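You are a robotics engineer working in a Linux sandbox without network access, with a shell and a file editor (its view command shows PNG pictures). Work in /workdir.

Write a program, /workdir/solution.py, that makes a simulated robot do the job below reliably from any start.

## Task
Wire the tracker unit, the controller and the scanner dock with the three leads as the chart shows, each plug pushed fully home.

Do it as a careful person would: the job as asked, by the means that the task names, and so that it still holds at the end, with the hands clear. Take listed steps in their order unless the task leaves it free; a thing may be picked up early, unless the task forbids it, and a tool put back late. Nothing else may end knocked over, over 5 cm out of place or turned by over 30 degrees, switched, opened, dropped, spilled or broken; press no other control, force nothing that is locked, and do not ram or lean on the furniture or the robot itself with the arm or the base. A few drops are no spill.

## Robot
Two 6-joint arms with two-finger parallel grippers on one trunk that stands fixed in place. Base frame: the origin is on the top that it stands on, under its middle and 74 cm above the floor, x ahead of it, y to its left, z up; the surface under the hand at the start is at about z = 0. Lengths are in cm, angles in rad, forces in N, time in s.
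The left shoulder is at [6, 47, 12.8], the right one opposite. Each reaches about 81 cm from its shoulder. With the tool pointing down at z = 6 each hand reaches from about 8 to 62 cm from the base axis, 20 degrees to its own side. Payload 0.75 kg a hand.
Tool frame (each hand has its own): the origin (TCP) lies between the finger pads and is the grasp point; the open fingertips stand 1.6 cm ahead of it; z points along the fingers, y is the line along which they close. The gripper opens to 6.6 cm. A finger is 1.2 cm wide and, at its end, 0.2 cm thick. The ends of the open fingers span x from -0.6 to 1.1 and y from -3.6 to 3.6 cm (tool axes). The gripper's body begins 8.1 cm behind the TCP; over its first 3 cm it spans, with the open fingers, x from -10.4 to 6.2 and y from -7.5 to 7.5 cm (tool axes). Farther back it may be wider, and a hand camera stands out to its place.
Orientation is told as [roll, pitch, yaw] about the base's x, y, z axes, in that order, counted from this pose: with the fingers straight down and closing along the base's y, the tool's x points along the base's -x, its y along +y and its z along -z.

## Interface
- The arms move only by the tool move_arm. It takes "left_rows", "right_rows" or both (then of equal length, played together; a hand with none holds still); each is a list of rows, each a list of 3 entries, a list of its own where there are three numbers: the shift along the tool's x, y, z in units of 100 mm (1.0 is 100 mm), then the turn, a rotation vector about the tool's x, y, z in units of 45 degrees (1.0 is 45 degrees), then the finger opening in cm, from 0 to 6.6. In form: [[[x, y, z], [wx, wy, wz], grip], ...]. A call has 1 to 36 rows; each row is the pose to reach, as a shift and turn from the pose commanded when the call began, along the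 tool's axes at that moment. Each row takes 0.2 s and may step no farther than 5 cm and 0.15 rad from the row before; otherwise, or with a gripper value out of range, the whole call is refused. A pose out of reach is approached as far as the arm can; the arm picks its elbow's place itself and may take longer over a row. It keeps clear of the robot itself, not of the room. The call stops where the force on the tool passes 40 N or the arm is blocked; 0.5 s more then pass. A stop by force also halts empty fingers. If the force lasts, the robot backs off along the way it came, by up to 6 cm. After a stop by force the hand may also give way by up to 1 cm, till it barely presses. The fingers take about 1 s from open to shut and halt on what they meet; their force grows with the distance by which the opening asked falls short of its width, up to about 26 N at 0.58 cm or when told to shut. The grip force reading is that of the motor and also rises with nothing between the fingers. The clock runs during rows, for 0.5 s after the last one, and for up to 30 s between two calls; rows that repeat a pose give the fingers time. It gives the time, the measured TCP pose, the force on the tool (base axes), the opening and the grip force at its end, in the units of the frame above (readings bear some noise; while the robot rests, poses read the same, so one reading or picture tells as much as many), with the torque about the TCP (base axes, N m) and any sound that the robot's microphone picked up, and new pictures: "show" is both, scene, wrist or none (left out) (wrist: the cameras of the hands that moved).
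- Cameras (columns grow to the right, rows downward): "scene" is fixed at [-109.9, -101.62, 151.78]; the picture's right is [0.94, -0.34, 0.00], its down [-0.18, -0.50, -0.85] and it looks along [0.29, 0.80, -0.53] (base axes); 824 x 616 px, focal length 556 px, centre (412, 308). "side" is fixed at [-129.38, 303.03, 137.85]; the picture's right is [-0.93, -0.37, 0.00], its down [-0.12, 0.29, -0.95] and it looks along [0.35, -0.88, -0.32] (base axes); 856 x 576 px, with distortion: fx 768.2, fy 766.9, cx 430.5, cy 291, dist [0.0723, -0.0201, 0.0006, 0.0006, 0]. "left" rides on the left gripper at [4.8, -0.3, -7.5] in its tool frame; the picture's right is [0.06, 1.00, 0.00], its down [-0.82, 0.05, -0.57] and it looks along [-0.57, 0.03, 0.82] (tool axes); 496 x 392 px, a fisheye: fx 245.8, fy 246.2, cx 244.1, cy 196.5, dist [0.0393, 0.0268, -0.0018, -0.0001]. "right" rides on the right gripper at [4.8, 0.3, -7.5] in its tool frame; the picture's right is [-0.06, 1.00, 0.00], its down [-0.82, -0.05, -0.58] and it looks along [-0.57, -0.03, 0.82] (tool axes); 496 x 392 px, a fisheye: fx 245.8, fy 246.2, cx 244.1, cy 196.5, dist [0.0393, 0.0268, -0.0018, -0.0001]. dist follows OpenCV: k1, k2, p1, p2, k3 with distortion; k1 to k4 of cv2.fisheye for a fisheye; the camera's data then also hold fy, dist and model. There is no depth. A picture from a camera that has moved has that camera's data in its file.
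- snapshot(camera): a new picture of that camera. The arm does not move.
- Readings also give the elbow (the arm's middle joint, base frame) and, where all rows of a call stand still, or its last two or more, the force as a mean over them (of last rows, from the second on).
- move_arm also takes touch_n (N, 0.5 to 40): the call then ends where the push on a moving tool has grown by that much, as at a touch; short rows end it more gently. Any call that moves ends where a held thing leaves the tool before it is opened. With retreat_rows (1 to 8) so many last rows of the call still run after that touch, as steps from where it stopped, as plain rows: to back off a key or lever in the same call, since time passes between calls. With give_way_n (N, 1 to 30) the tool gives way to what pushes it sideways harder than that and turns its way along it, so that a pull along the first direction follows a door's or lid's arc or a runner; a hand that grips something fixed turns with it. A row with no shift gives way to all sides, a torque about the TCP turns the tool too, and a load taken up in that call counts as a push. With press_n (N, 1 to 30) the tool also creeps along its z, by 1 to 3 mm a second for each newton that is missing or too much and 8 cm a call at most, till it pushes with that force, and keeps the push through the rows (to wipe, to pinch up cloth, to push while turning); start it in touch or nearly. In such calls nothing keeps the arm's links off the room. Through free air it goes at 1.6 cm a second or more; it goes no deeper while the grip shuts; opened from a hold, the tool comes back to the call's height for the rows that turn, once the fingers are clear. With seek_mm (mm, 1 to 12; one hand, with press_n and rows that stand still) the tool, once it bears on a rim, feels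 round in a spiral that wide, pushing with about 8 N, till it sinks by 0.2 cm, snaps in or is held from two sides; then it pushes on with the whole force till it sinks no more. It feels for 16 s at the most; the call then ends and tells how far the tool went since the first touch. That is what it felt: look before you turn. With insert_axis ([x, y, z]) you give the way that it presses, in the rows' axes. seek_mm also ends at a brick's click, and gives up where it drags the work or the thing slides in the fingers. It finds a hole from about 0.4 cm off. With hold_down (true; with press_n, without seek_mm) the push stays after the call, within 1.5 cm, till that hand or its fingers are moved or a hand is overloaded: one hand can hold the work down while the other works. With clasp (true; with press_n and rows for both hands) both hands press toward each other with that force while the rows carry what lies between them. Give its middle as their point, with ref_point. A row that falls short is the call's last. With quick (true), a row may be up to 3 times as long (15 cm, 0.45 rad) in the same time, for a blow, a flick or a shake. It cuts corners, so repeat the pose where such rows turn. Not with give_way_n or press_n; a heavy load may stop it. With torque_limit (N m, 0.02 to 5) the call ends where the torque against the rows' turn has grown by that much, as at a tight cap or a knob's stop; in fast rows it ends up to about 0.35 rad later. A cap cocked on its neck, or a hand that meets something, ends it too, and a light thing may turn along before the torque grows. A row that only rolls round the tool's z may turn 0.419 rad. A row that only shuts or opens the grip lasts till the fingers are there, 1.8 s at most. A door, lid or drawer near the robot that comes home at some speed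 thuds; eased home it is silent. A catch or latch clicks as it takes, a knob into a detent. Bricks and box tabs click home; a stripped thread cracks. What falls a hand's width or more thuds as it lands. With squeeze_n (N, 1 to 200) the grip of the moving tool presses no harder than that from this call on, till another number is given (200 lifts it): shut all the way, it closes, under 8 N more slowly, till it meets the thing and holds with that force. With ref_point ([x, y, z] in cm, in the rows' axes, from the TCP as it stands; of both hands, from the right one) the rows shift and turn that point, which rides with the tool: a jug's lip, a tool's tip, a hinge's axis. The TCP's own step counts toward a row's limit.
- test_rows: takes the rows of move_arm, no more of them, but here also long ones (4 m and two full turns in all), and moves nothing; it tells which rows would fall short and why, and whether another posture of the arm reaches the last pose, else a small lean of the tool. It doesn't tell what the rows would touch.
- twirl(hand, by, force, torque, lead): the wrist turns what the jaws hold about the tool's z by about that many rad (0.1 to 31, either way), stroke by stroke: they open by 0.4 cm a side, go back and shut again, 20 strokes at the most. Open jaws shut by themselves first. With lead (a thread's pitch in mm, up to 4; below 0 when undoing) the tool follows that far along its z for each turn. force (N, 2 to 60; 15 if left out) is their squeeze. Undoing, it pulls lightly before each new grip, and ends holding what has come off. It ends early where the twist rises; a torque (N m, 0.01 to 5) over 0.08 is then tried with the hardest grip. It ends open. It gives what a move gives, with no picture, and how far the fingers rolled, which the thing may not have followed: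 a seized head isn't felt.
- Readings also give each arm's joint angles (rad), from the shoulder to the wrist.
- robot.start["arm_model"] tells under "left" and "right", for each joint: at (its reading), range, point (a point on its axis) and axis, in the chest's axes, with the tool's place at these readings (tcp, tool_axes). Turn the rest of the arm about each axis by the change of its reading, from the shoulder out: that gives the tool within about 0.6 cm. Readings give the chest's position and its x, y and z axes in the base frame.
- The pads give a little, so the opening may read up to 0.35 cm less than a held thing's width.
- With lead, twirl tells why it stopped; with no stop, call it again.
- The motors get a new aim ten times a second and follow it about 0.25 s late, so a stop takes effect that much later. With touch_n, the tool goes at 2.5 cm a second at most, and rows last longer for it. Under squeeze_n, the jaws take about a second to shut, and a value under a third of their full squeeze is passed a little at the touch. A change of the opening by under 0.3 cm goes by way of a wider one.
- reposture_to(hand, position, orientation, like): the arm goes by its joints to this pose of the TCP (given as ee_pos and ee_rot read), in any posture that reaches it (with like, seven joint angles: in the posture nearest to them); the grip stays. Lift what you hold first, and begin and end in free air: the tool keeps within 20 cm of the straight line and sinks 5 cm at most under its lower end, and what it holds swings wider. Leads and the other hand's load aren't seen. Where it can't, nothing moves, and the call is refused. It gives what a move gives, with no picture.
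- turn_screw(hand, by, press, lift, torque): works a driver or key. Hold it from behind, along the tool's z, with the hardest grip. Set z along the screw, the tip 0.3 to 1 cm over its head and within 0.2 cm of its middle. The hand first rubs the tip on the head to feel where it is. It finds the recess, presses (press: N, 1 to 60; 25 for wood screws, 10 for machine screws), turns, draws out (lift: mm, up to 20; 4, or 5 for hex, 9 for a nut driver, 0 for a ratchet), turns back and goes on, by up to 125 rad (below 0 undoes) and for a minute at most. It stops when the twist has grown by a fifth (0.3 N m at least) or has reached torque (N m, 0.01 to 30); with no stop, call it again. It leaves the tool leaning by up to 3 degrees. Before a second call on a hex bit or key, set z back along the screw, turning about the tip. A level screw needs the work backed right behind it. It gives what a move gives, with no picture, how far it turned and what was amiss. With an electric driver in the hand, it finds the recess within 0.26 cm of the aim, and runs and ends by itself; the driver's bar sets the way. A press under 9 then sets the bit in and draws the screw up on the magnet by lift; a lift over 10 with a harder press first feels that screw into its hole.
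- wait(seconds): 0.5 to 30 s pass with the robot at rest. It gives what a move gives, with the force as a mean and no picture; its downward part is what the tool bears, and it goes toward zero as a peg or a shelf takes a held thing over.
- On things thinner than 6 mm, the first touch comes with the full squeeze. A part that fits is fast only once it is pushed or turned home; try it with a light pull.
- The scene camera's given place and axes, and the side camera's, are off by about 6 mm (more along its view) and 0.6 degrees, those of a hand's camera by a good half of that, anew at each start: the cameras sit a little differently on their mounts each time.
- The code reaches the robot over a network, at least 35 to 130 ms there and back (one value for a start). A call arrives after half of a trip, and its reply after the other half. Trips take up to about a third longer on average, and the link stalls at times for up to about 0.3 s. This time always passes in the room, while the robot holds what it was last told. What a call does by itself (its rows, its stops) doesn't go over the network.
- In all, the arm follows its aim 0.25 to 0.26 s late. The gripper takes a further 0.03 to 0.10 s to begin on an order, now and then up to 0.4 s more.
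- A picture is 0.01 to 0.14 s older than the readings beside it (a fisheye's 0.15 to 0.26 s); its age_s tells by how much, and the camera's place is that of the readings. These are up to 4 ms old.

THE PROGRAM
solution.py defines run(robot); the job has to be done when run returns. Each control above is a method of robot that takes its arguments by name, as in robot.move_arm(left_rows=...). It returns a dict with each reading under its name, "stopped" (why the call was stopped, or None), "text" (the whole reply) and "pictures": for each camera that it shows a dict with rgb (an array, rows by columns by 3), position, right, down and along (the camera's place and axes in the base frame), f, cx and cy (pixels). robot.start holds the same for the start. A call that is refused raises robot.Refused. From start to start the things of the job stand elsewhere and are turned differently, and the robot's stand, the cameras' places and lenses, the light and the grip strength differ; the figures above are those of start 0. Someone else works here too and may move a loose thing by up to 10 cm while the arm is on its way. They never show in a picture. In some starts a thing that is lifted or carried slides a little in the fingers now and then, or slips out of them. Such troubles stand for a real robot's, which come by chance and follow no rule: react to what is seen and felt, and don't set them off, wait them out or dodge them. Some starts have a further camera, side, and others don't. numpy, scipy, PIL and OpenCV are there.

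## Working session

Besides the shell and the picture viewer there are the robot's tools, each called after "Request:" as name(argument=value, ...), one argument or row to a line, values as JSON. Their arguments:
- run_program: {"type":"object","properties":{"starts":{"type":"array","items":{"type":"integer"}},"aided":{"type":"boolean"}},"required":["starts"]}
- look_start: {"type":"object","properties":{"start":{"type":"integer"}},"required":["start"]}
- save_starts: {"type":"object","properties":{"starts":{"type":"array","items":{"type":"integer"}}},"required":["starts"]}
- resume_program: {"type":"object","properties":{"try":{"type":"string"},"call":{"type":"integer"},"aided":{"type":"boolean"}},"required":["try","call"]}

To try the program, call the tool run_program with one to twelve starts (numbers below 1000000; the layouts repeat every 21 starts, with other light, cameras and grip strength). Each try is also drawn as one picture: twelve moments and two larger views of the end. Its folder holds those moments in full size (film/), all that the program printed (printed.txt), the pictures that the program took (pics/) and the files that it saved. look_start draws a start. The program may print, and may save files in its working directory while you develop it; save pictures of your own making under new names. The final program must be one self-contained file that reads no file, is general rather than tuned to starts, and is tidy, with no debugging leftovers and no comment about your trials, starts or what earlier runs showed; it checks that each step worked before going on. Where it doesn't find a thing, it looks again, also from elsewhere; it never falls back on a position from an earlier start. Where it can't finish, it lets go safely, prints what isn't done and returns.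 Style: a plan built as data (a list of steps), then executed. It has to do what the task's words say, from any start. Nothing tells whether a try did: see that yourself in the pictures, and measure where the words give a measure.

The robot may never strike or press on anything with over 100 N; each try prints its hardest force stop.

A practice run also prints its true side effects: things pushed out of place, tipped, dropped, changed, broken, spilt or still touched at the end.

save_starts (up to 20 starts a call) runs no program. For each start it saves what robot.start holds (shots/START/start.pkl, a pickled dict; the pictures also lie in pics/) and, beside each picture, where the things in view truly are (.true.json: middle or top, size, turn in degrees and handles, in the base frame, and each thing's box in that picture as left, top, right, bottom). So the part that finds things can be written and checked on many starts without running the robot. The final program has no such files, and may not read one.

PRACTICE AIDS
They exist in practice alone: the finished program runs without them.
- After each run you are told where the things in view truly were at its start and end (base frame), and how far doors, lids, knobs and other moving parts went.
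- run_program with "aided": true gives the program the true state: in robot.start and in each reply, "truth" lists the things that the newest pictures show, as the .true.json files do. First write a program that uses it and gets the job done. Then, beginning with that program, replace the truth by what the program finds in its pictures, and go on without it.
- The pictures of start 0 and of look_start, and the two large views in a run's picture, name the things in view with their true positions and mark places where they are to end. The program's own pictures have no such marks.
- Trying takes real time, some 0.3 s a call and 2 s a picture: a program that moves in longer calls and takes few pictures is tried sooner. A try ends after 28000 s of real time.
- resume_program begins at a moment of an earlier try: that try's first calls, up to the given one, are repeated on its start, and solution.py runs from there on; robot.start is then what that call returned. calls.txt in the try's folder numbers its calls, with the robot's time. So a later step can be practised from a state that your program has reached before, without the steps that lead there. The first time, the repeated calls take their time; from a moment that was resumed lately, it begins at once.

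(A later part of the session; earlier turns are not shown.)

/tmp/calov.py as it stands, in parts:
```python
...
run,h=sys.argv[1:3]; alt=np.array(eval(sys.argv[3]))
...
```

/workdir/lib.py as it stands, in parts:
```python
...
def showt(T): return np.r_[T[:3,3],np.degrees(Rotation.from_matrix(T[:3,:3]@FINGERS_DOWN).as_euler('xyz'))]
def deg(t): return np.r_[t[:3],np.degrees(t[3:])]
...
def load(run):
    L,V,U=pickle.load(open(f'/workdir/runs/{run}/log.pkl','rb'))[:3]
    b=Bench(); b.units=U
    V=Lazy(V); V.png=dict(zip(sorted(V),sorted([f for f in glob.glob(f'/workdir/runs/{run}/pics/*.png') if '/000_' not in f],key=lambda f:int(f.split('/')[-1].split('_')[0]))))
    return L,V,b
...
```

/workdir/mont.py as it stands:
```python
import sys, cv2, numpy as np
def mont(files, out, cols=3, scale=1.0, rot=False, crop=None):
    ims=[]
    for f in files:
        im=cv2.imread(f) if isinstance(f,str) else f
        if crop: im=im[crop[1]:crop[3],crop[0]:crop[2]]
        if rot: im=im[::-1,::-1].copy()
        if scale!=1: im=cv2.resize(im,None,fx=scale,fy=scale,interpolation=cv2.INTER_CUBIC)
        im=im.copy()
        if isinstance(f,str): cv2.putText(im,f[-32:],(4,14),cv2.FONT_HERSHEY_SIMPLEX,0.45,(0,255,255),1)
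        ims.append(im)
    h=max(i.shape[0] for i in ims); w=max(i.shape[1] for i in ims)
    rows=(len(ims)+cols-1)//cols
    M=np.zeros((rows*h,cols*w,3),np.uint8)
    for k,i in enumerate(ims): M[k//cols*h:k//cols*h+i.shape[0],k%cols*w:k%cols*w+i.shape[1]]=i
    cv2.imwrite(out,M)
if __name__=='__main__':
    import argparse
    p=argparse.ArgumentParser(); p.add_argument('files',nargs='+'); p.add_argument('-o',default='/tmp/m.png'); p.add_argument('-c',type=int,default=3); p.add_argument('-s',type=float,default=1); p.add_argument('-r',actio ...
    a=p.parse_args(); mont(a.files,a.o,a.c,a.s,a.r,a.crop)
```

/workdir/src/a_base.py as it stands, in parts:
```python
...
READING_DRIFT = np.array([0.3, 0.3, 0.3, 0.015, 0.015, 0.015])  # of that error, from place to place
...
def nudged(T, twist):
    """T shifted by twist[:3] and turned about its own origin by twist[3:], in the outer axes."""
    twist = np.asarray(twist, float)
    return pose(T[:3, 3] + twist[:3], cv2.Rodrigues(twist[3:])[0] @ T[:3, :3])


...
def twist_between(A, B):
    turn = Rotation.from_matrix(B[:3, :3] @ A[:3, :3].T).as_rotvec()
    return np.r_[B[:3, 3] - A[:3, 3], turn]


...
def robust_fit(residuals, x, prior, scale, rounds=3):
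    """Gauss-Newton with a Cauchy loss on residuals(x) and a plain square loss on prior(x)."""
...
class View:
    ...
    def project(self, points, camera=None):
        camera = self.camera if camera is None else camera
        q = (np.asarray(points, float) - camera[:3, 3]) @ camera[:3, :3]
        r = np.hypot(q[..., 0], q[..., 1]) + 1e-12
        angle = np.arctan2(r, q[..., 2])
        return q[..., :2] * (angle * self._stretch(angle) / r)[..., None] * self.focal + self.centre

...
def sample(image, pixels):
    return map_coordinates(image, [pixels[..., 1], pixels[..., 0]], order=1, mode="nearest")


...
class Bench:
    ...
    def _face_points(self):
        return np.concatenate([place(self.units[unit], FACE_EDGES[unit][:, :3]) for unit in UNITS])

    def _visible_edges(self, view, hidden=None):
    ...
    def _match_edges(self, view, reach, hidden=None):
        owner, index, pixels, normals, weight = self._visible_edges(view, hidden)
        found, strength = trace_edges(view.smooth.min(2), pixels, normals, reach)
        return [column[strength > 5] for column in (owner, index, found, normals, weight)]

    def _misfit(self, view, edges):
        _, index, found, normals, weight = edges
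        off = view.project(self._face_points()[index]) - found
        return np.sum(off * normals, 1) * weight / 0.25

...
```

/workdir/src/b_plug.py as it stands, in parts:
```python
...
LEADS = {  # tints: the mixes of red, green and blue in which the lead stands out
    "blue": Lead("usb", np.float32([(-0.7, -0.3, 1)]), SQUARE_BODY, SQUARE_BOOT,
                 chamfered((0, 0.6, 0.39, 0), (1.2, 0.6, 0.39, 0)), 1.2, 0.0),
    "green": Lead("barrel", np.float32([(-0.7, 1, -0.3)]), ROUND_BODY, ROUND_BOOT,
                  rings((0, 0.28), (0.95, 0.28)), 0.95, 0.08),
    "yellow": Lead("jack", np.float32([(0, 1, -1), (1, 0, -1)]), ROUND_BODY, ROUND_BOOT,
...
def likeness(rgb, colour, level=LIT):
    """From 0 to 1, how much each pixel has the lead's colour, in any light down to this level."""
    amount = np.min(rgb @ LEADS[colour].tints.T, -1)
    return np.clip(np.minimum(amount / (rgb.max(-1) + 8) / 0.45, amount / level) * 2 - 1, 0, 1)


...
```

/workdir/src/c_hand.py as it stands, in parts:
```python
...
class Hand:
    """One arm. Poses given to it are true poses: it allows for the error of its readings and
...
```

View /tmp/a.png

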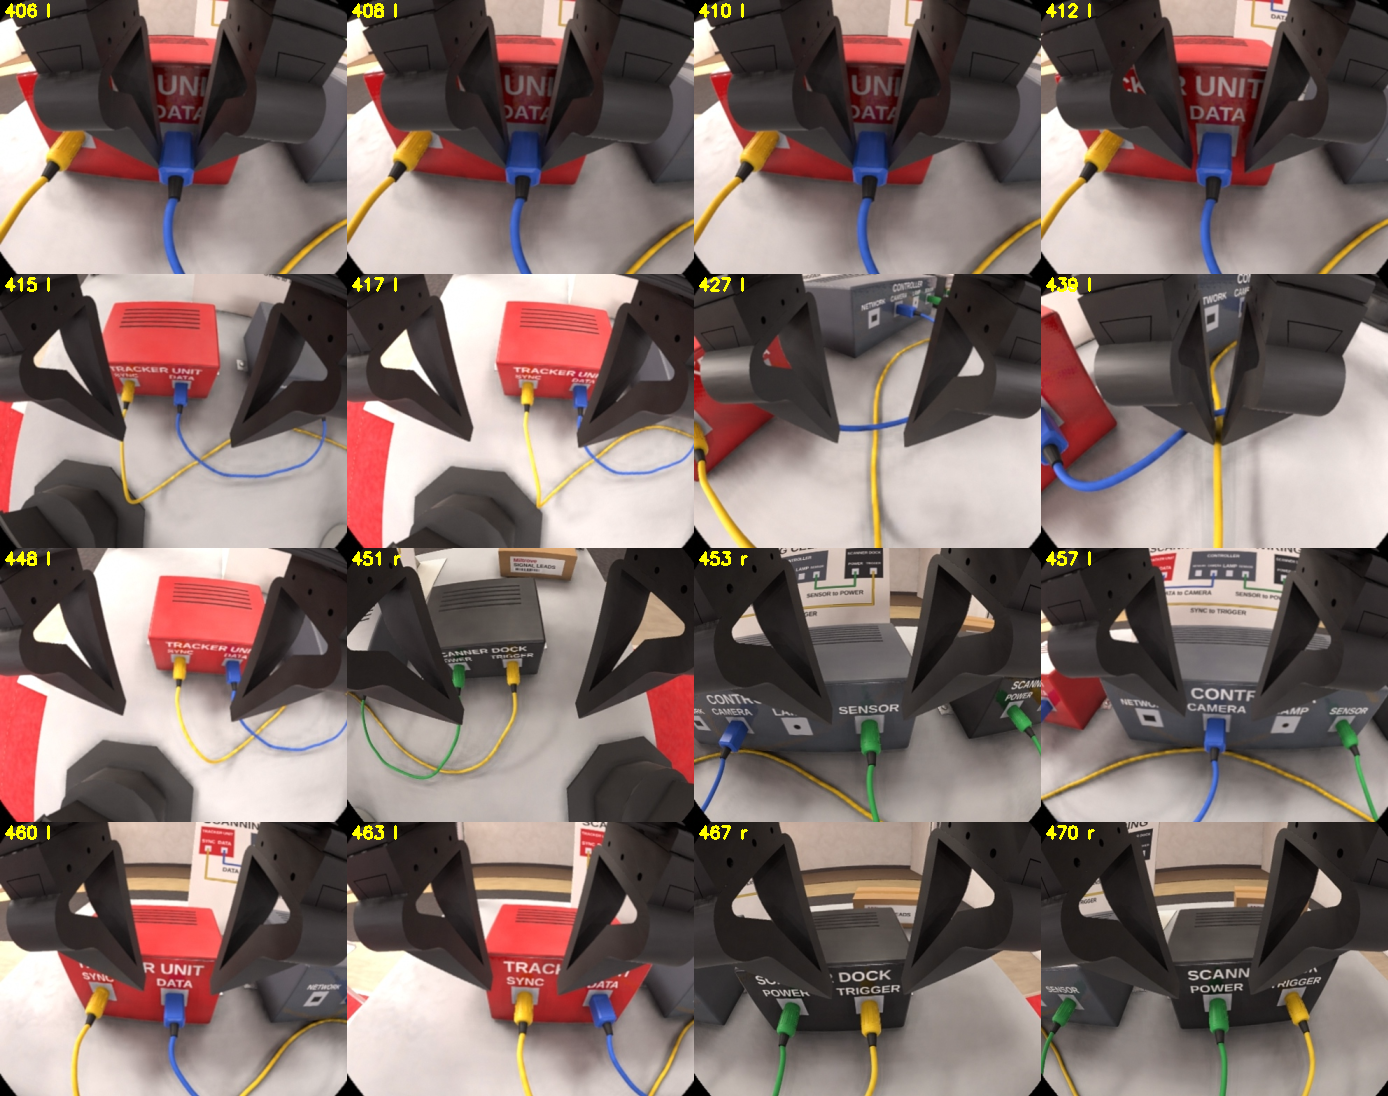

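```bash
cd /workdir && head -12 runs/037_start137/trace.txt | cut -c1-200; sed -n 250,522p src/a_base.py; cat /tmp/ov.py
```

```text
  18 units [array([28.87, 36.15, -0.  ]), array([28.87,  4.9 ,  0.03]), array([ 28.87, -26.3 ,  -0.02])] [array([ 5.02, -0.59, -8.31]), array([ 4.78,  0.4 , -7.84])]
  21 wiring {'SYNC': 'yellow', 'DATA': 'blue', 'CAMERA': 'blue', 'SENSOR': 'green', 'POWER': 'green', 'TRIGGER': 'yellow'}
  30 search () {'DATA': array([11.88, 35.2 , 24.59]), 'CAMERA': array([22.34, 13.71, 25.33]), 'SENSOR': array([15.43,  2.19,  4.  ]), 'POWER': array([ 18.88, -20.47,   2.67]), 'SYNC': array([23.73, 34
  30 ===== connect SENSOR () {} t=60
  32   plug [15.6   2.29  0.51  0.    2.71  2.47] loc 147 tool [16.79  2.28 14.08 -0.11 11.24  0.53]
  35  grasp (0.8,) right [ 13.91   2.22   1.76   0.   -14.47   2.47] along -1.7 open 4.0 room 2.7 None
  37   plug [15.65  2.31  0.56  0.    3.34  2.29] loc 88 tool [ 13.41   2.43   7.62  -1.39 -15.25   2.75]
  41   plug [15.66  2.32  0.44 -0.    3.45  2.37] loc 90 tool [ 13.98   2.28   4.73  -0.16 -14.99   2.05]
  58   centre True [15.75  2.4   0.2  -0.   -0.58  2.26] q 0.99 off [-0.09  0.1   0.22 -0.13  0.35  0.04] F [0.02 2.01 1.06]
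  59   pinch 1.47 [ 14.11   2.17   1.07   0.13 -18.11   2.18] [-0.23  2.49  1.34]
  61   held q 0.97 loc 100 pad [-1.61 -0.   -0.28] rot [ 0.29 -0.03] tip [-12.23   7.72  -3.51] [0.3  2.83] F [-0.18  0.51 -2.61] 1.47
  64   held q 0.99 loc 92 pad [-1.59 -0.01 -0.31] rot [-0.03 -0.09] tip [-0.95  0.68  0.75] [3.44 0.1 ] F [0.51 0.55 1.16] 1.47
    fine = np.clip(0.5 * (before - after) / np.minimum(before - 2 * peak + after, -1e-6), -1, 1)
    return pixels + normals * (offsets[best] + 0.5 * fine)[:, None], peak


def image_normals(view, points, tangents, outward, camera=None):
    """The pixels of points on edges, and the edges' normals in the picture, turned outward."""
    pixels = view.project(points, camera)
    along = unit_vectors(view.project(points + 0.01 * tangents, camera) - pixels)
    normals = along[:, ::-1] * [1, -1]
    away = view.project(points + 0.01 * outward, camera) - pixels
    return pixels, normals * np.where(np.sum(normals * away, 1) < 0, -1, 1)[:, None]


def calibrate_mount(views):
    """The camera's true pose on its hand, from the outline of the fingers."""
    parts = ((ROOT_REAR, TIP_REAR, np.linspace(0.3, 0.96, 14), (0, 1, 0)),
             (TIP_REAR, TIP_FRONT, (0.25, 0.5, 0.75), (0, -1, 0)),
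             (TIP_FRONT, ROOT_FRONT, np.linspace(0.03, 0.75, 14), (0, -1, 0)))
    edge = np.array([(a + (b - a) * t, b - a, out) for a, b, ts, out in parts for t in ts])
    edge[:, 0, 1] += views[0].gap / 2
    points, tangents, outward = np.r_[edge, edge * [1, -1, 1]].transpose(1, 0, 2)
    view, lights = views[0], np.array([v.smooth.max(2) for v in views])
    _, normals = image_normals(view, points, tangents, outward, view.mount)
    shifts = grid(*(np.arange(-span, span + 0.01, 0.1) for span in (0.8, 0.8, 1.8)))
    shifts = shifts @ view.mount[:3, :3].T
    pixels = view.project(points - shifts[:, None], view.mount)
    levels = [[sample(np.log(light + 10), pixels + k * normals) for light in lights]
              for k in (-2, 2, 12)]
    step, further_step = np.clip(np.diff(levels, axis=0), -0.4, 0.4).mean(1)
    score = step - 0.7 * further_step.clip(0)  # the outline is the outermost step to the light
    x = np.r_[shifts[np.argmax(score.sum(1))], 0, 0, 0]
    darkness = -np.minimum(lights, 130).mean(0)
    for reach in (4, 3, 2, 2):
        pixels, normals = image_normals(view, points, tangents, outward, nudged(view.mount, x))
        found, strength = trace_edges(darkness, pixels, normals, reach)

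        def residuals(v):
            off = view.project(points, nudged(view.mount, v)) - found
            return np.sum(off * normals, 1)[strength > 4] / 0.3

        x = robust_fit(residuals, x, lambda v: v / [0.5, 0.5, 0.8, 0.004, 0.004, 0.004], reach / 2)
    return nudged(view.mount, x)


# ------------------------------------------------------------------------------------- units

def socket_offsets(unit):
    _, _, spacing, sockets = UNITS[unit]
    return spacing * ((len(sockets) - 1) / 2 - np.arange(len(sockets)))


def face_edges(unit):
    """Points on the edges of a unit's face: x, y, z, the way to the darker side, a weight."""
    width, _, _, sockets = UNITS[unit]
    rows = [(0.12, y, 0.19, 0, 1, 0.5) for y in np.linspace(-0.46, 0.46, int(1.5 * width)) * width]

    def rectangle(y, a, b, steps, way):
        for t in steps:
            for s in (1, -1):
                rows.append((0, y + s * a, SOCKET_HEIGHT + t * b, s * way, 0, 1))
                rows.append((0, y + t * a, SOCKET_HEIGHT + s * b, 0, s * way, 1))

    for y, (_, kind) in zip(socket_offsets(unit), sockets):
        rectangle(y, BEZEL / 2, BEZEL / 2, np.linspace(-0.8, 0.8, 7), 1)
        a, b = HOLES[kind]
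        if kind == "usb":
            rectangle(y, a, b, (-0.5, 0, 0.5), -1)
        else:
            angles = np.arange(8) * np.pi / 4
            rows += [(0, y + a * cos, SOCKET_HEIGHT + b * sin, -cos, -sin, 1)
                     for cos, sin in zip(np.cos(angles), np.sin(angles))]
    return np.array(rows, float)


FACE_EDGES = {unit: face_edges(unit) for unit in UNITS}


def find_bezels(view):
    """The light squares with a dark hole: (pixel, whether the hole is round)."""
    gray = view.smooth.min(2)
    groups = []
    for level in range(30, 240, 7):
        contours, tree = cv2.findContours((gray > level).astype(np.uint8), cv2.RETR_CCOMP,
                                          cv2.CHAIN_APPROX_NONE)
        for i, contour in enumerate(contours):
            area = cv2.contourArea(contour)
            if tree[0, i, 3] >= 0 or tree[0, i, 2] < 0 or not 80 < area < 9000:
                continue
            holes = [contours[j] for j in np.flatnonzero(tree[0, :, 3] == i)]
            hole = max(holes, key=cv2.contourArea)
            share = cv2.contourArea(hole) / area
            hull = cv2.convexHull(contour)
            quad = cv2.approxPolyDP(hull, 0.05 * cv2.arcLength(hull, True), True)
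            middle = hole[:, 0].mean(0)
            if (0.02 < share < 0.4 and area > 0.92 * cv2.contourArea(hull) and len(quad) == 4
                    and cv2.contourArea(quad) > 0.82 * area
                    and np.linalg.norm(middle - quad[:, 0].mean(0)) < 0.12 * np.sqrt(area)):
                group = next((g for g in groups if np.linalg.norm(g[0][0] - middle) < 4), None)
                if group is None:
                    groups.append(group := [])
                group.append((middle, share < 0.185))
    return [group[len(group) // 2] for group in groups if len(group) > 1]


def bezels_by_unit(view):
    """The bezels in a picture, sorted by the colour around them: (place, pixel, round hole)."""
    marks = {unit: [] for unit in UNITS}
    for pixel, is_round in find_bezels(view):
        spot = view.at_height(pixel, SOCKET_HEIGHT)
        below = view.project(spot + [[0, y, z] for y in (-1, 0, 1) for z in (-2.2, -2.8)])
        bezel = view.project(spot + [[0, y, z] for y in (-0.95, 0.95) for z in (-0.5, 0, 0.5)])
        red, green = (np.median(sample(view.smooth[..., c], below)) for c in range(2))
        light = np.median(sample(view.smooth[..., 1], bezel))
        if green < 0.75 * light and spot[0] < 45:
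            unit = ("tracker unit" if red > 1.8 * green + 10 else
                    "controller" if green > 0.365 * light else "scanner dock")
            marks[unit].append((spot, pixel, is_round))
    return marks


def match_unit(unit, marks):
    """The unit's pose, as one picture has it, if that shows a bezel for each of its sockets."""
    offsets, kinds = socket_offsets(unit), [kind != "usb" for _, kind in UNITS[unit][3]]
    for row in combinations(sorted(marks, key=lambda mark: -mark[0][1]), len(offsets)):
        spots = np.array([spot[:2] for spot, _, _ in row])
        steps = -np.diff(spots, axis=0) / UNITS[unit][2]
        across = steps.mean(0)
        if (np.abs(steps - across).max() < 0.2 and 0.72 < across[1] < 1.3 and abs(across[0]) < 0.6
                and sum(mark[2] != kind for mark, kind in zip(row, kinds)) < len(kinds) / 2):
            pairs = [((0, y, SOCKET_HEIGHT), mark[1]) for y, mark in zip(offsets, row)]
            return (*spots.mean(0), np.arctan2(-across[0], across[1])), pairs
    return None


class Bench:
    """Where the three units stand, and where a hand truly is among them."""

    def __init__(self):
        self.units = {}
        self.plugged = {}  # socket: colour of the plug in it

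    def socket(self, name):
        for unit, (_, _, _, sockets) in UNITS.items():
            for y, (label, _) in zip(socket_offsets(unit), sockets):
                if label == name:
                    return self.units[unit] @ pose((0, y, SOCKET_HEIGHT))

    def clearance(self, poses, points):
        """The least distance from the units and their plugs to points that ride on these poses;
        below zero inside them."""
        world = np.concatenate([place(T, points) for T in poses])
        boxes = [(self.socket(name), (-2.7, 0, 0), (2.7, 0.9, 0.9)) for name in self.plugged]
        for unit, (width, depth, _, _) in UNITS.items():
            boxes.append((self.units[unit], (depth / 2, 0, 0), (depth / 2, width / 2, UNIT_HEIGHT)))
        out = np.array([np.abs(place(inverse(T), world) - middle) - half
                        for T, middle, half in boxes])
        return np.min(np.linalg.norm(np.maximum(out, 0), axis=2) + np.minimum(out.max(2), 0))

    def survey(self, views_by_hand):
        """Finds the units, and the true tool pose of each view, from all the views together."""
        views = [view for group in views_by_hand for view in group]
        for view in views:
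            view.tool = view.read
        marks = [bezels_by_unit(view) for view in views]
        guesses, pairs = [], []
        for unit in UNITS:
            matches = [(view, match_unit(unit, own[unit])) for view, own in zip(views, marks)]
            matches = [(view, *match) for view, match in matches if match]
            if not matches:
                raise Trouble(f"the {unit} is not found")
            guesses.append(np.median([guess for _, guess, _ in matches], 0))
            pairs += [(unit, point, view, pixel)
                      for view, _, row in matches for point, pixel in row]

        def unpack(x):
            self.units = {unit: flat_pose(*x[3 * k:3 * k + 3]) for k, unit in enumerate(UNITS)}
            for view, error in zip(views, x[9:].reshape(-1, 6)):
                view.tool = nudged(view.read, error)

        def prior(x):
            rows, ends = [], np.cumsum([len(group) for group in views_by_hand])[:-1]
            for own in np.split(x[9:].reshape(-1, 6), ends):
                rows += [own / READING_ERROR, np.diff(own, axis=0) / READING_DRIFT]
            return np.concatenate(rows).ravel()

        def misses(v):
            unpack(v)
            return np.ravel([view.project(place(self.units[unit], point)) - pixel
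                             for unit, point, view, pixel in pairs])

        def misfits(v):
            unpack(v)
            return np.concatenate([self._misfit(view, own) for view, own in zip(views, edges)])

        x = np.r_[np.ravel(guesses), np.zeros(6 * len(views))]
        x = robust_fit(misses, x, prior, 10, rounds=5)
        for scale in (3, 1):
            unpack(x)
            pairs = [(unit, (0, y, SOCKET_HEIGHT), view, pixel)
                     for view, own in zip(views, marks) for unit in UNITS
                     for _, pixel, _ in own[unit] for y in socket_offsets(unit)
                     if np.linalg.norm(view.at_height(pixel, SOCKET_HEIGHT)
                                       - place(self.units[unit], (0, y, SOCKET_HEIGHT))) < 2.5]
            x = robust_fit(misses, x, prior, scale)
        for reach in (4, 3, 2):
            unpack(x)
            edges = [self._match_edges(view, reach) for view in views]
            x = robust_fit(misfits, x, prior, reach / 2)
        agreeing = np.concatenate([own[0] for own in edges])[np.abs(misfits(x)) < 2]
        for k, unit in enumerate(UNITS):
            if np.sum(agreeing == k) < 0.9 * len(FACE_EDGES[unit]) or np.abs(prior(x)).max() > 4:
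                raise Trouble(f"the {unit} is not seen clearly")

    def _face_points(self):
        return np.concatenate([place(self.units[unit], FACE_EDGES[unit][:, :3]) for unit in UNITS])

    def _visible_edges(self, view, hidden=None):
        table = np.concatenate(list(FACE_EDGES.values()))
        owner = np.concatenate([[k] * len(FACE_EDGES[unit]) for k, unit in enumerate(UNITS)])
        turn = np.array([self.units[unit][:3, :3] for unit in UNITS])[owner]
        darker = np.einsum("nij,nj->ni", turn[:, :, 1:], table[:, 3:5])
        points = self._face_points()
        pixels, normals = image_normals(view, points, np.cross(darker, turn[:, :, 0]), darker)
        sight = points - view.camera[:3, 3]
        far = np.linalg.norm(sight, axis=1)
        facing = np.sum(sight * turn[:, :, 0], 1) / far
        keep = np.flatnonzero(view.shows(pixels, hidden) & (facing > 0.3) & (far < 90 * facing))
        return owner[keep], keep, pixels[keep], normals[keep], table[keep, 5]

    def _match_edges(self, view, reach, hidden=None):
        owner, index, pixels, normals, weight = self._visible_edges(view, hidden)
        found, strength = trace_edges(view.smooth.min(2), pixels, normals, reach)
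        return [column[strength > 5] for column in (owner, index, found, normals, weight)]

    def _misfit(self, view, edges):
        _, index, found, normals, weight = edges
        off = view.project(self._face_points()[index]) - found
        return np.sum(off * normals, 1) * weight / 0.25

    def locate(self, view, spread, hidden=None):
        """Corrects view.tool by the units in the picture; returns how many edge points agree."""
        guess, x = view.tool, np.zeros(6)
        _, index, pixels, normals, weight = self._visible_edges(view, hidden)
        if len(pixels) < 15:
            return 0
        gray = view.smooth.min(2)
        shifts = np.stack(np.meshgrid(*[np.arange(-14, 15.0)] * 2), -1).reshape(-1, 1, 2)
        light, dark = (sample(gray, pixels + shifts + k * normals) for k in (-1.5, 1.5))
        score = np.clip(light - dark, -25, 25) @ weight
        score *= np.exp(-np.sum(shifts[:, 0] ** 2, 1) / 1500)
        goal, points = pixels + shifts[np.argmax(score)], self._face_points()[index]

        def misses(v):
            view.tool = nudged(guess, v)
            return np.ravel(view.project(points) - goal) / 5

        x = robust_fit(misses, x, lambda v: v / spread, 10)
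        for reach in (5, 3, 2, 2):
            view.tool = nudged(guess, x)
            edges = self._match_edges(view, reach, hidden)

            def misfits(v):
                view.tool = nudged(guess, v)
                return self._misfit(view, edges)

            x = robust_fit(misfits, x, lambda v: v / spread, reach / 2)
        good = int(np.sum(np.abs(misfits(x)) < 2.5))
        if good < max(15, 0.4 * len(pixels)) or np.abs(x / spread).max() > 5:
            view.tool = guess
            return 0
        return good


import sys; sys.path.insert(0,'/workdir')
from lib import *
L,V,b=load('015_start5'); info=pickle.load(open('runs/015_start5/info.pkl','rb')); ks=sorted(V); print(ks)
outs=[]
for k,plane in ((ks[5],'xz'),(ks[7],'yz')):
    v=V[k]; T,g=info[k]
    S=5; im=cv2.resize((255*(v.rgb[...,::-1]/255.)**0.55).astype(np.uint8),None,fx=S,fy=S,interpolation=cv2.INTER_CUBIC)
    def ln(a,b,c):
        P=v.project(place(T,np.linspace(a,b,30))); cv2.polylines(im,[np.round(P*S+2).astype(np.int32)],False,c,1)
    for z in range(-20,3,2):
        c=(0,0,255) if z%10==0 else (0,200,0)
        if plane=='xz': ln((-14,0,z),(8,0,z),c)
        else: ln((-8,-8,z),(-8,8,z),c)
    for x in range(-14,9,2):
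        c=(0,0,255) if x%10==0 else (0,200,0)
        if plane=='xz': ln((x,0,-20),(x,0,2),c)
        elif x>=-8: ln((-8,x,-20),(-8,x,2),c)
    outs.append(im[0:170*S,150*S:390*S])
cv2.imwrite('/tmp/b.png',np.vstack(outs[:2]))
```

```bash
cd /workdir && grep -n "READING_\|^PLAY\|^STIFF" src/a_base.py | head -5; cat > /tmp/z.py <<'E'
import sys; sys.path.insert(0,'/workdir')
from lib import *
L,V,b=load('037_start137')
for k in sorted(V):
    if 20<k<104: v=V[k]; print(k,v.hand,deg(twist_between(v.read,v.tool)),showt(v.read)[:3])
ims=[]
for k in (61,64,72,74,86,88):
    v=V[k]; _,_,px,_,_=b._visible_edges(v)
    im=cv2.resize(v.rgb[::-1,::-1,::-1],None,fx=1.2,fy=1.2,interpolation=cv2.INTER_CUBIC)
    for p in px: cv2.circle(im,tuple(np.round(((495,391)-p+.5)*1.2-.5).astype(int)),1,(0,0,255),-1)
    ims.append(im)
cv2.imwrite('/tmp/a.png',np.vstack([np.hstack(ims[:3]),np.hstack(ims[3:])]))
E
python3 /tmp/z.py
```

```text
39:READING_ERROR = np.array([0.8, 0.8, 0.8, 0.1, 0.1, 0.1])  # of a tool's pose
40:READING_DRIFT = np.array([0.3, 0.3, 0.3, 0.015, 0.015, 0.015])  # of that error, from place to place
43:PLAY = np.array([0.0055, 0.009, 0.0075, 0.002, 0.0025, 0.0035])  # dead band of each joint
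44:STIFFNESS = np.array([68.0, 220.0, 220.0, 65.0, 160.0, 16.0]) * 100  # of each joint, N cm / rad
432:                rows += [own / READING_ERROR, np.diff(own, axis=0) / READING_DRIFT]
21 left [ 0.179  0.264 -0.297  0.335  1.696 -0.258] [28.79  4.66 19.09]
23 left [ 0.369 -0.31   0.316 -2.604  0.94  -0.487] [20.89 41.99 19.3 ]
25 left [ 0.2   -0.261  0.324 -0.982  1.92  -0.25 ] [20.99 13.87 19.06]
28 right [-0.141 -0.097 -0.441 -0.428  1.856  1.422] [ 20.99 -41.92  19.29]
30 right [0.143 0.284 0.105 1.809 1.435 1.223] [ 20.45 -13.98  19.43]
32 right [0.204 0.044 0.072 1.369 1.72  1.598] [16.59  2.24 14.01]
37 right [ 0.13  -0.196 -0.423 -0.116  1.247  1.352] [13.28  2.63  8.04]
41 right [ 0.163 -0.186 -0.595 -0.054  0.301  1.119] [13.82  2.47  5.32]
46 right [ 0.315 -0.165 -0.762 -0.062 -0.409  0.728] [14.04  2.4   2.33]
50 right [ 0.342 -0.18  -0.907 -0.149 -0.852  0.841] [13.55  2.42  2.13]
54 right [ 0.348 -0.199 -0.944 -0.326 -0.897  0.693] [13.5   2.48  2.39]
58 right [ 0.391 -0.18  -0.924 -0.237 -0.988  0.606] [13.71  2.41  2.05]
61 right [ 0.284 -0.284 -0.718 -0.226 -0.115  1.141] [13.76  2.26  3.11]
64 right [ 0.703  0.303 -0.464  0.675  3.41   1.283] [24.69 -5.26  7.23]
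66 right [ 0.725  0.409 -0.367  0.168  4.41   0.969] [24.36 -6.23  6.04]
68 right [ 0.723  0.378 -0.409  0.216  4.248  0.942] [24.81 -6.14  6.24]
70 right [ 0.707  0.393 -0.411  0.125  4.235  0.975] [25.06 -6.11  6.2 ]
72 right [ 0.718  0.359 -0.411  0.143  4.186  1.023] [24.92 -5.97  6.4 ]
74 right [ 0.642  0.273 -0.506  0.41   3.663  1.189] [26.08 -6.02  6.33]
76 right [ 0.639  0.273 -0.514  0.452  3.596  1.108] [26.1  -6.03  6.34]
78 right [ 0.642  0.253 -0.498  0.502  3.488  1.199] [26.11 -5.91  6.52]
80 right [ 0.651  0.279 -0.509  0.502  3.55   1.249] [26.14 -5.91  6.33]
82 right [ 0.651  0.292 -0.495  0.411  3.564  1.137] [26.15 -5.91  6.33]
84 right [ 0.663  0.29  -0.492  0.565  3.676  1.219] [26.17 -5.9   6.38]
86 right [ 0.655  0.24  -0.52   0.512  3.509  1.22 ] [26.22 -5.84  6.42]
88 right [ 0.179 -0.284 -0.243  0.232  1.678  0.974] [26.7  -5.87  6.47]
90 right [ 0.148 -0.244 -0.223  0.194  1.492  0.898] [26.49 -5.66  6.19]
95 right [ 0.185 -0.286 -0.326 -0.001  0.864  0.755] [19.46 -5.51  4.26]
```

View /tmp/a.png

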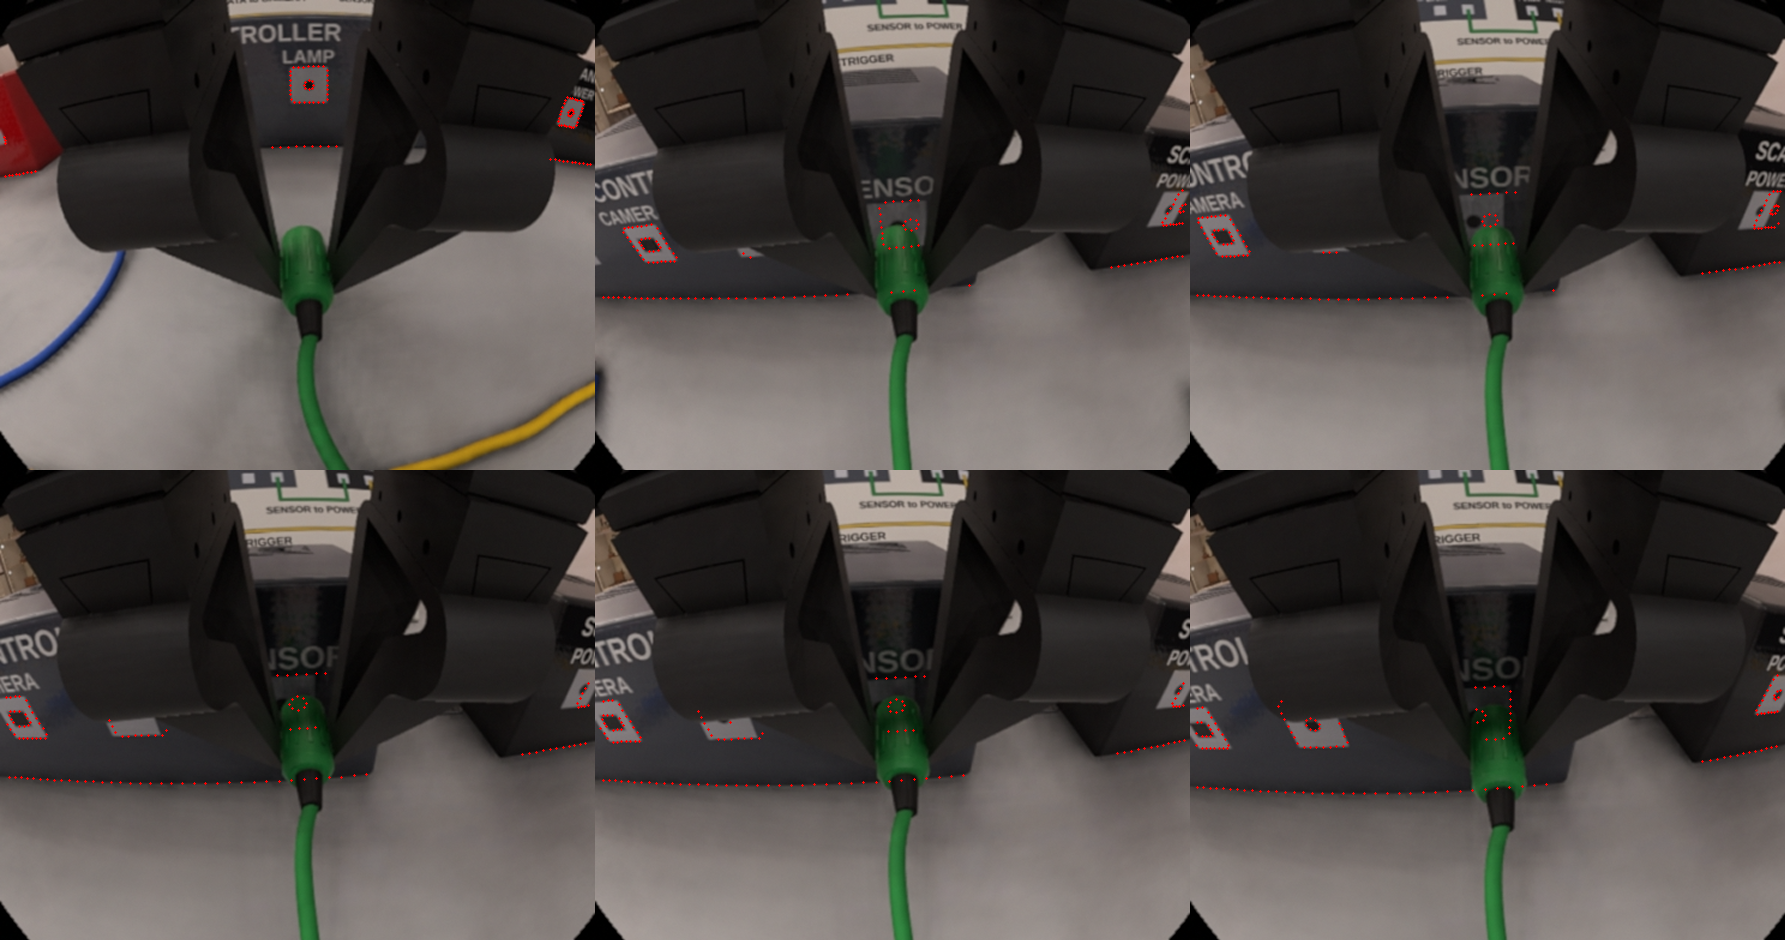

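```bash
cd /workdir && cat > /tmp/loc.py <<'E'
import sys,re,time; sys.path.insert(0,'/workdir')
from lib import *
def register(self, view, guess, x, spread, hidden):
    view.tool=nudged(guess,x)
    _, index, pixels, normals, weight = self._visible_edges(view, hidden)
    if len(pixels) < 15: return 0,0,x
    gray = view.smooth.min(2)
    shifts = np.stack(np.meshgrid(*[np.arange(-14, 15.0)] * 2), -1).reshape(-1, 1, 2)
    light, dark = (sample(gray, pixels + shifts + k * normals) for k in (-1.5, 1.5))
    score = np.clip(light - dark, -25, 25) @ weight
    score *= np.exp(-np.sum(shifts[:, 0] ** 2, 1) / 1500)
    goal, points = pixels + shifts[np.argmax(score)], self._face_points()[index]
    def misses(v):
        view.tool = nudged(guess, v)
        return np.ravel(view.project(points) - goal) / 5
    x = robust_fit(misses, x, lambda v: v / spread, 10)
    for reach in (5, 3, 2, 2):
        view.tool = nudged(guess, x)
        edges = self._match_edges(view, reach, hidden)
        def misfits(v):
            view.tool = nudged(guess, v)
            return self._misfit(view, edges)
        x = robust_fit(misfits, x, lambda v: v / spread, reach / 2)
    good = int(np.sum(np.abs(misfits(x)) < 2.5))
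    return good, len(self._visible_edges(view,hidden)[2]), x
class H:
    error_at=Hand.error_at
    def __init__(s): s.errors=[]
STARTS=np.r_[np.eye(6)[:3],-np.eye(6)[:3]]*0.6
def hid(v):
    a=np.max([likeness(v.smooth,c,16) for c in LEADS],0)
    return v.hidden|(cv2.dilate(np.uint8(a>0.8),np.ones((7,7),np.uint8))>0)
if __name__=='__main__':
  out=[]
  for run in sys.argv[2:]:
    L,V,b=load(run); hs={'left':H(),'right':H()}
    n0=int(open(f'/workdir/runs/{run}/trace.txt').readline()[:4])
    for k in sorted(V):
        v=V[k]; h=hs[v.hand]; final=v.tool
        guess=nudged(v.read,h.error_at(v.read))
        if k>n0:
            hidden=hid(v); r=[register(b,v,guess,np.zeros(6),READING_DRIFT,hidden)]
            if r[0][1] and r[0][0]<0.85*r[0][1]: r+=[register(b,v,guess,s,READING_DRIFT,hidden) for s in STARTS]
            out.append((run,k,v.hand,showt(v.read),twist_between(guess,final),r))
        if k<=n0 or np.abs(twist_between(guess,final)).max()>1e-6: h.errors.append((v.read,twist_between(v.read,final)))
    pickle.dump(out,open(sys.argv[1],'wb'))
E
cat > /tmp/l3.py <<'E'
import sys; sys.path.insert(0,'/workdir')
from lib import *
O=sum([pickle.load(open(f,'rb')) for f in sys.argv[1:]],[])
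O=[o for o in O if o[5][0][1]]
q=np.array([o[5][0][0]/o[5][0][1] for o in O]); print(len(O),np.percentile(q,[1,5,10,25,50,75]),np.mean(q<0.85))
for run,k,hand,rd,x,r in O:
    best=max(r,key=lambda f:f[0]); d=deg(best[2]-r[0][2])
    if np.abs(d[:3]).max()>0.12: print(run,k,hand[0],rd[:3].round(0),[f[0] for f in r],r[0][1],best[1],'first',deg(r[0][2]).round(1),'best',deg(best[2]).round(1))
E
cd runs; export OMP_NUM_THREADS=1 OPENBLAS_NUM_THREADS=1; time (python3 /tmp/loc.py /tmp/l1.pkl 037_start137 & python3 /tmp/loc.py /tmp/l2.pkl 036_start75; wait); python3 /tmp/l3.py /tmp/l1.pkl /tmp/l2.pkl
```

```text
326 [0.696 0.778 0.831 0.89  0.953 0.982] 0.1411042944785276
037_start137 64 r [25. -5.  7.] [103, 101, 135, 135, 135, 91, 79] 132 136 first [ 0.   0.2  0.5  0.5  2.2 -0. ] best [-0.1  0.   0.5  0.5  1.6  0.1]
037_start137 66 r [24. -6.  6.] [88, 128, 88, 129, 129, 82, 85] 136 136 first [ 0.   0.1  0.1 -0.5  1.  -0.3] best [-0.5 -0.6  0.2 -0.5 -1.7 -0.3]
037_start137 68 r [25. -6.  6.] [90, 134, 90, 134, 134, 89, 89] 130 135 first [ 0.  -0.  -0.  -0.  -0.1 -0.1] best [-0.6 -0.7  0.1 -0.1 -2.7 -0.1]
037_start137 70 r [25. -6.  6.] [89, 134, 89, 135, 135, 89, 89] 124 137 first [-0.   0.  -0.  -0.1 -0.   0. ] best [-0.6 -0.7  0.2 -0.1 -2.7 -0. ]
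037_start137 72 r [25. -6.  6.] [93, 140, 93, 140, 140, 93, 93] 125 141 first [ 0.  -0.  -0.  -0.  -0.1  0.1] best [-0.6 -0.7  0.2 -0.1 -2.7 -0. ]
037_start137 74 r [26. -6.  6.] [88, 123, 87, 123, 123, 87, 123] 105 131 first [-0.1 -0.1 -0.1  0.3 -0.5  0.2] best [-0.6 -0.7  0.2  0.  -2.7 -0.1]
037_start137 76 r [26. -6.  6.] [87, 124, 87, 124, 124, 87, 124] 105 130 first [-0.  -0.  -0.   0.1 -0.2 -0. ] best [-0.5 -0.6  0.2 -0.2 -2.3 -0.3]
037_start137 78 r [26. -6.  7.] [90, 129, 90, 129, 129, 104, 129] 111 132 first [-0.  -0.   0.   0.1 -0.2  0.1] best [-0.5 -0.6  0.3 -0.3 -2.2 -0.3]
037_start137 80 r [26. -6.  6.] [86, 122, 86, 122, 122, 86, 86] 104 126 first [ 0.   0.  -0.   0.1 -0.1  0.1] best [-0.5 -0.6  0.3 -0.2 -2.1 -0.2]
037_start137 82 r [26. -6.  6.] [88, 120, 87, 119, 119, 87, 119] 104 125 first [ 0.   0.   0.  -0.1 -0.  -0.1] best [-0.5 -0.6  0.3 -0.3 -2.1 -0.3]
037_start137 84 r [26. -6.  6.] [89, 123, 89, 124, 124, 89, 88] 105 128 first [0.  0.  0.  0.1 0.1 0. ] best [-0.5 -0.6  0.3 -0.1 -2.  -0.2]
037_start137 86 r [26. -6.  6.] [85, 126, 85, 126, 126, 98, 83] 107 132 first [-0.  -0.  -0.   0.  -0.1  0. ] best [-0.5 -0.6  0.3 -0.3 -2.1 -0.3]
036_start75 250 l [25. 40.  6.] [38, 39, 39, 40, 39, 39, 39] 48 46 first [-0.2  0.3  0.  -0.7 -0.8 -0.7] best [-0.   0.1  0.  -0.3  0.  -0.2]
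036_start75 366 r [ 16. -27.   4.] [5, 5, 2, 5, 5, 5, 8] 20 16 first [-0.4 -0.3 -0.3 -0.5  0.8 -0.5] best [-0.6 -0.4 -0.6 -1.   1.3  0.2]
real	0m30.232s
user	0m52.401s
sys	0m0.946s
```

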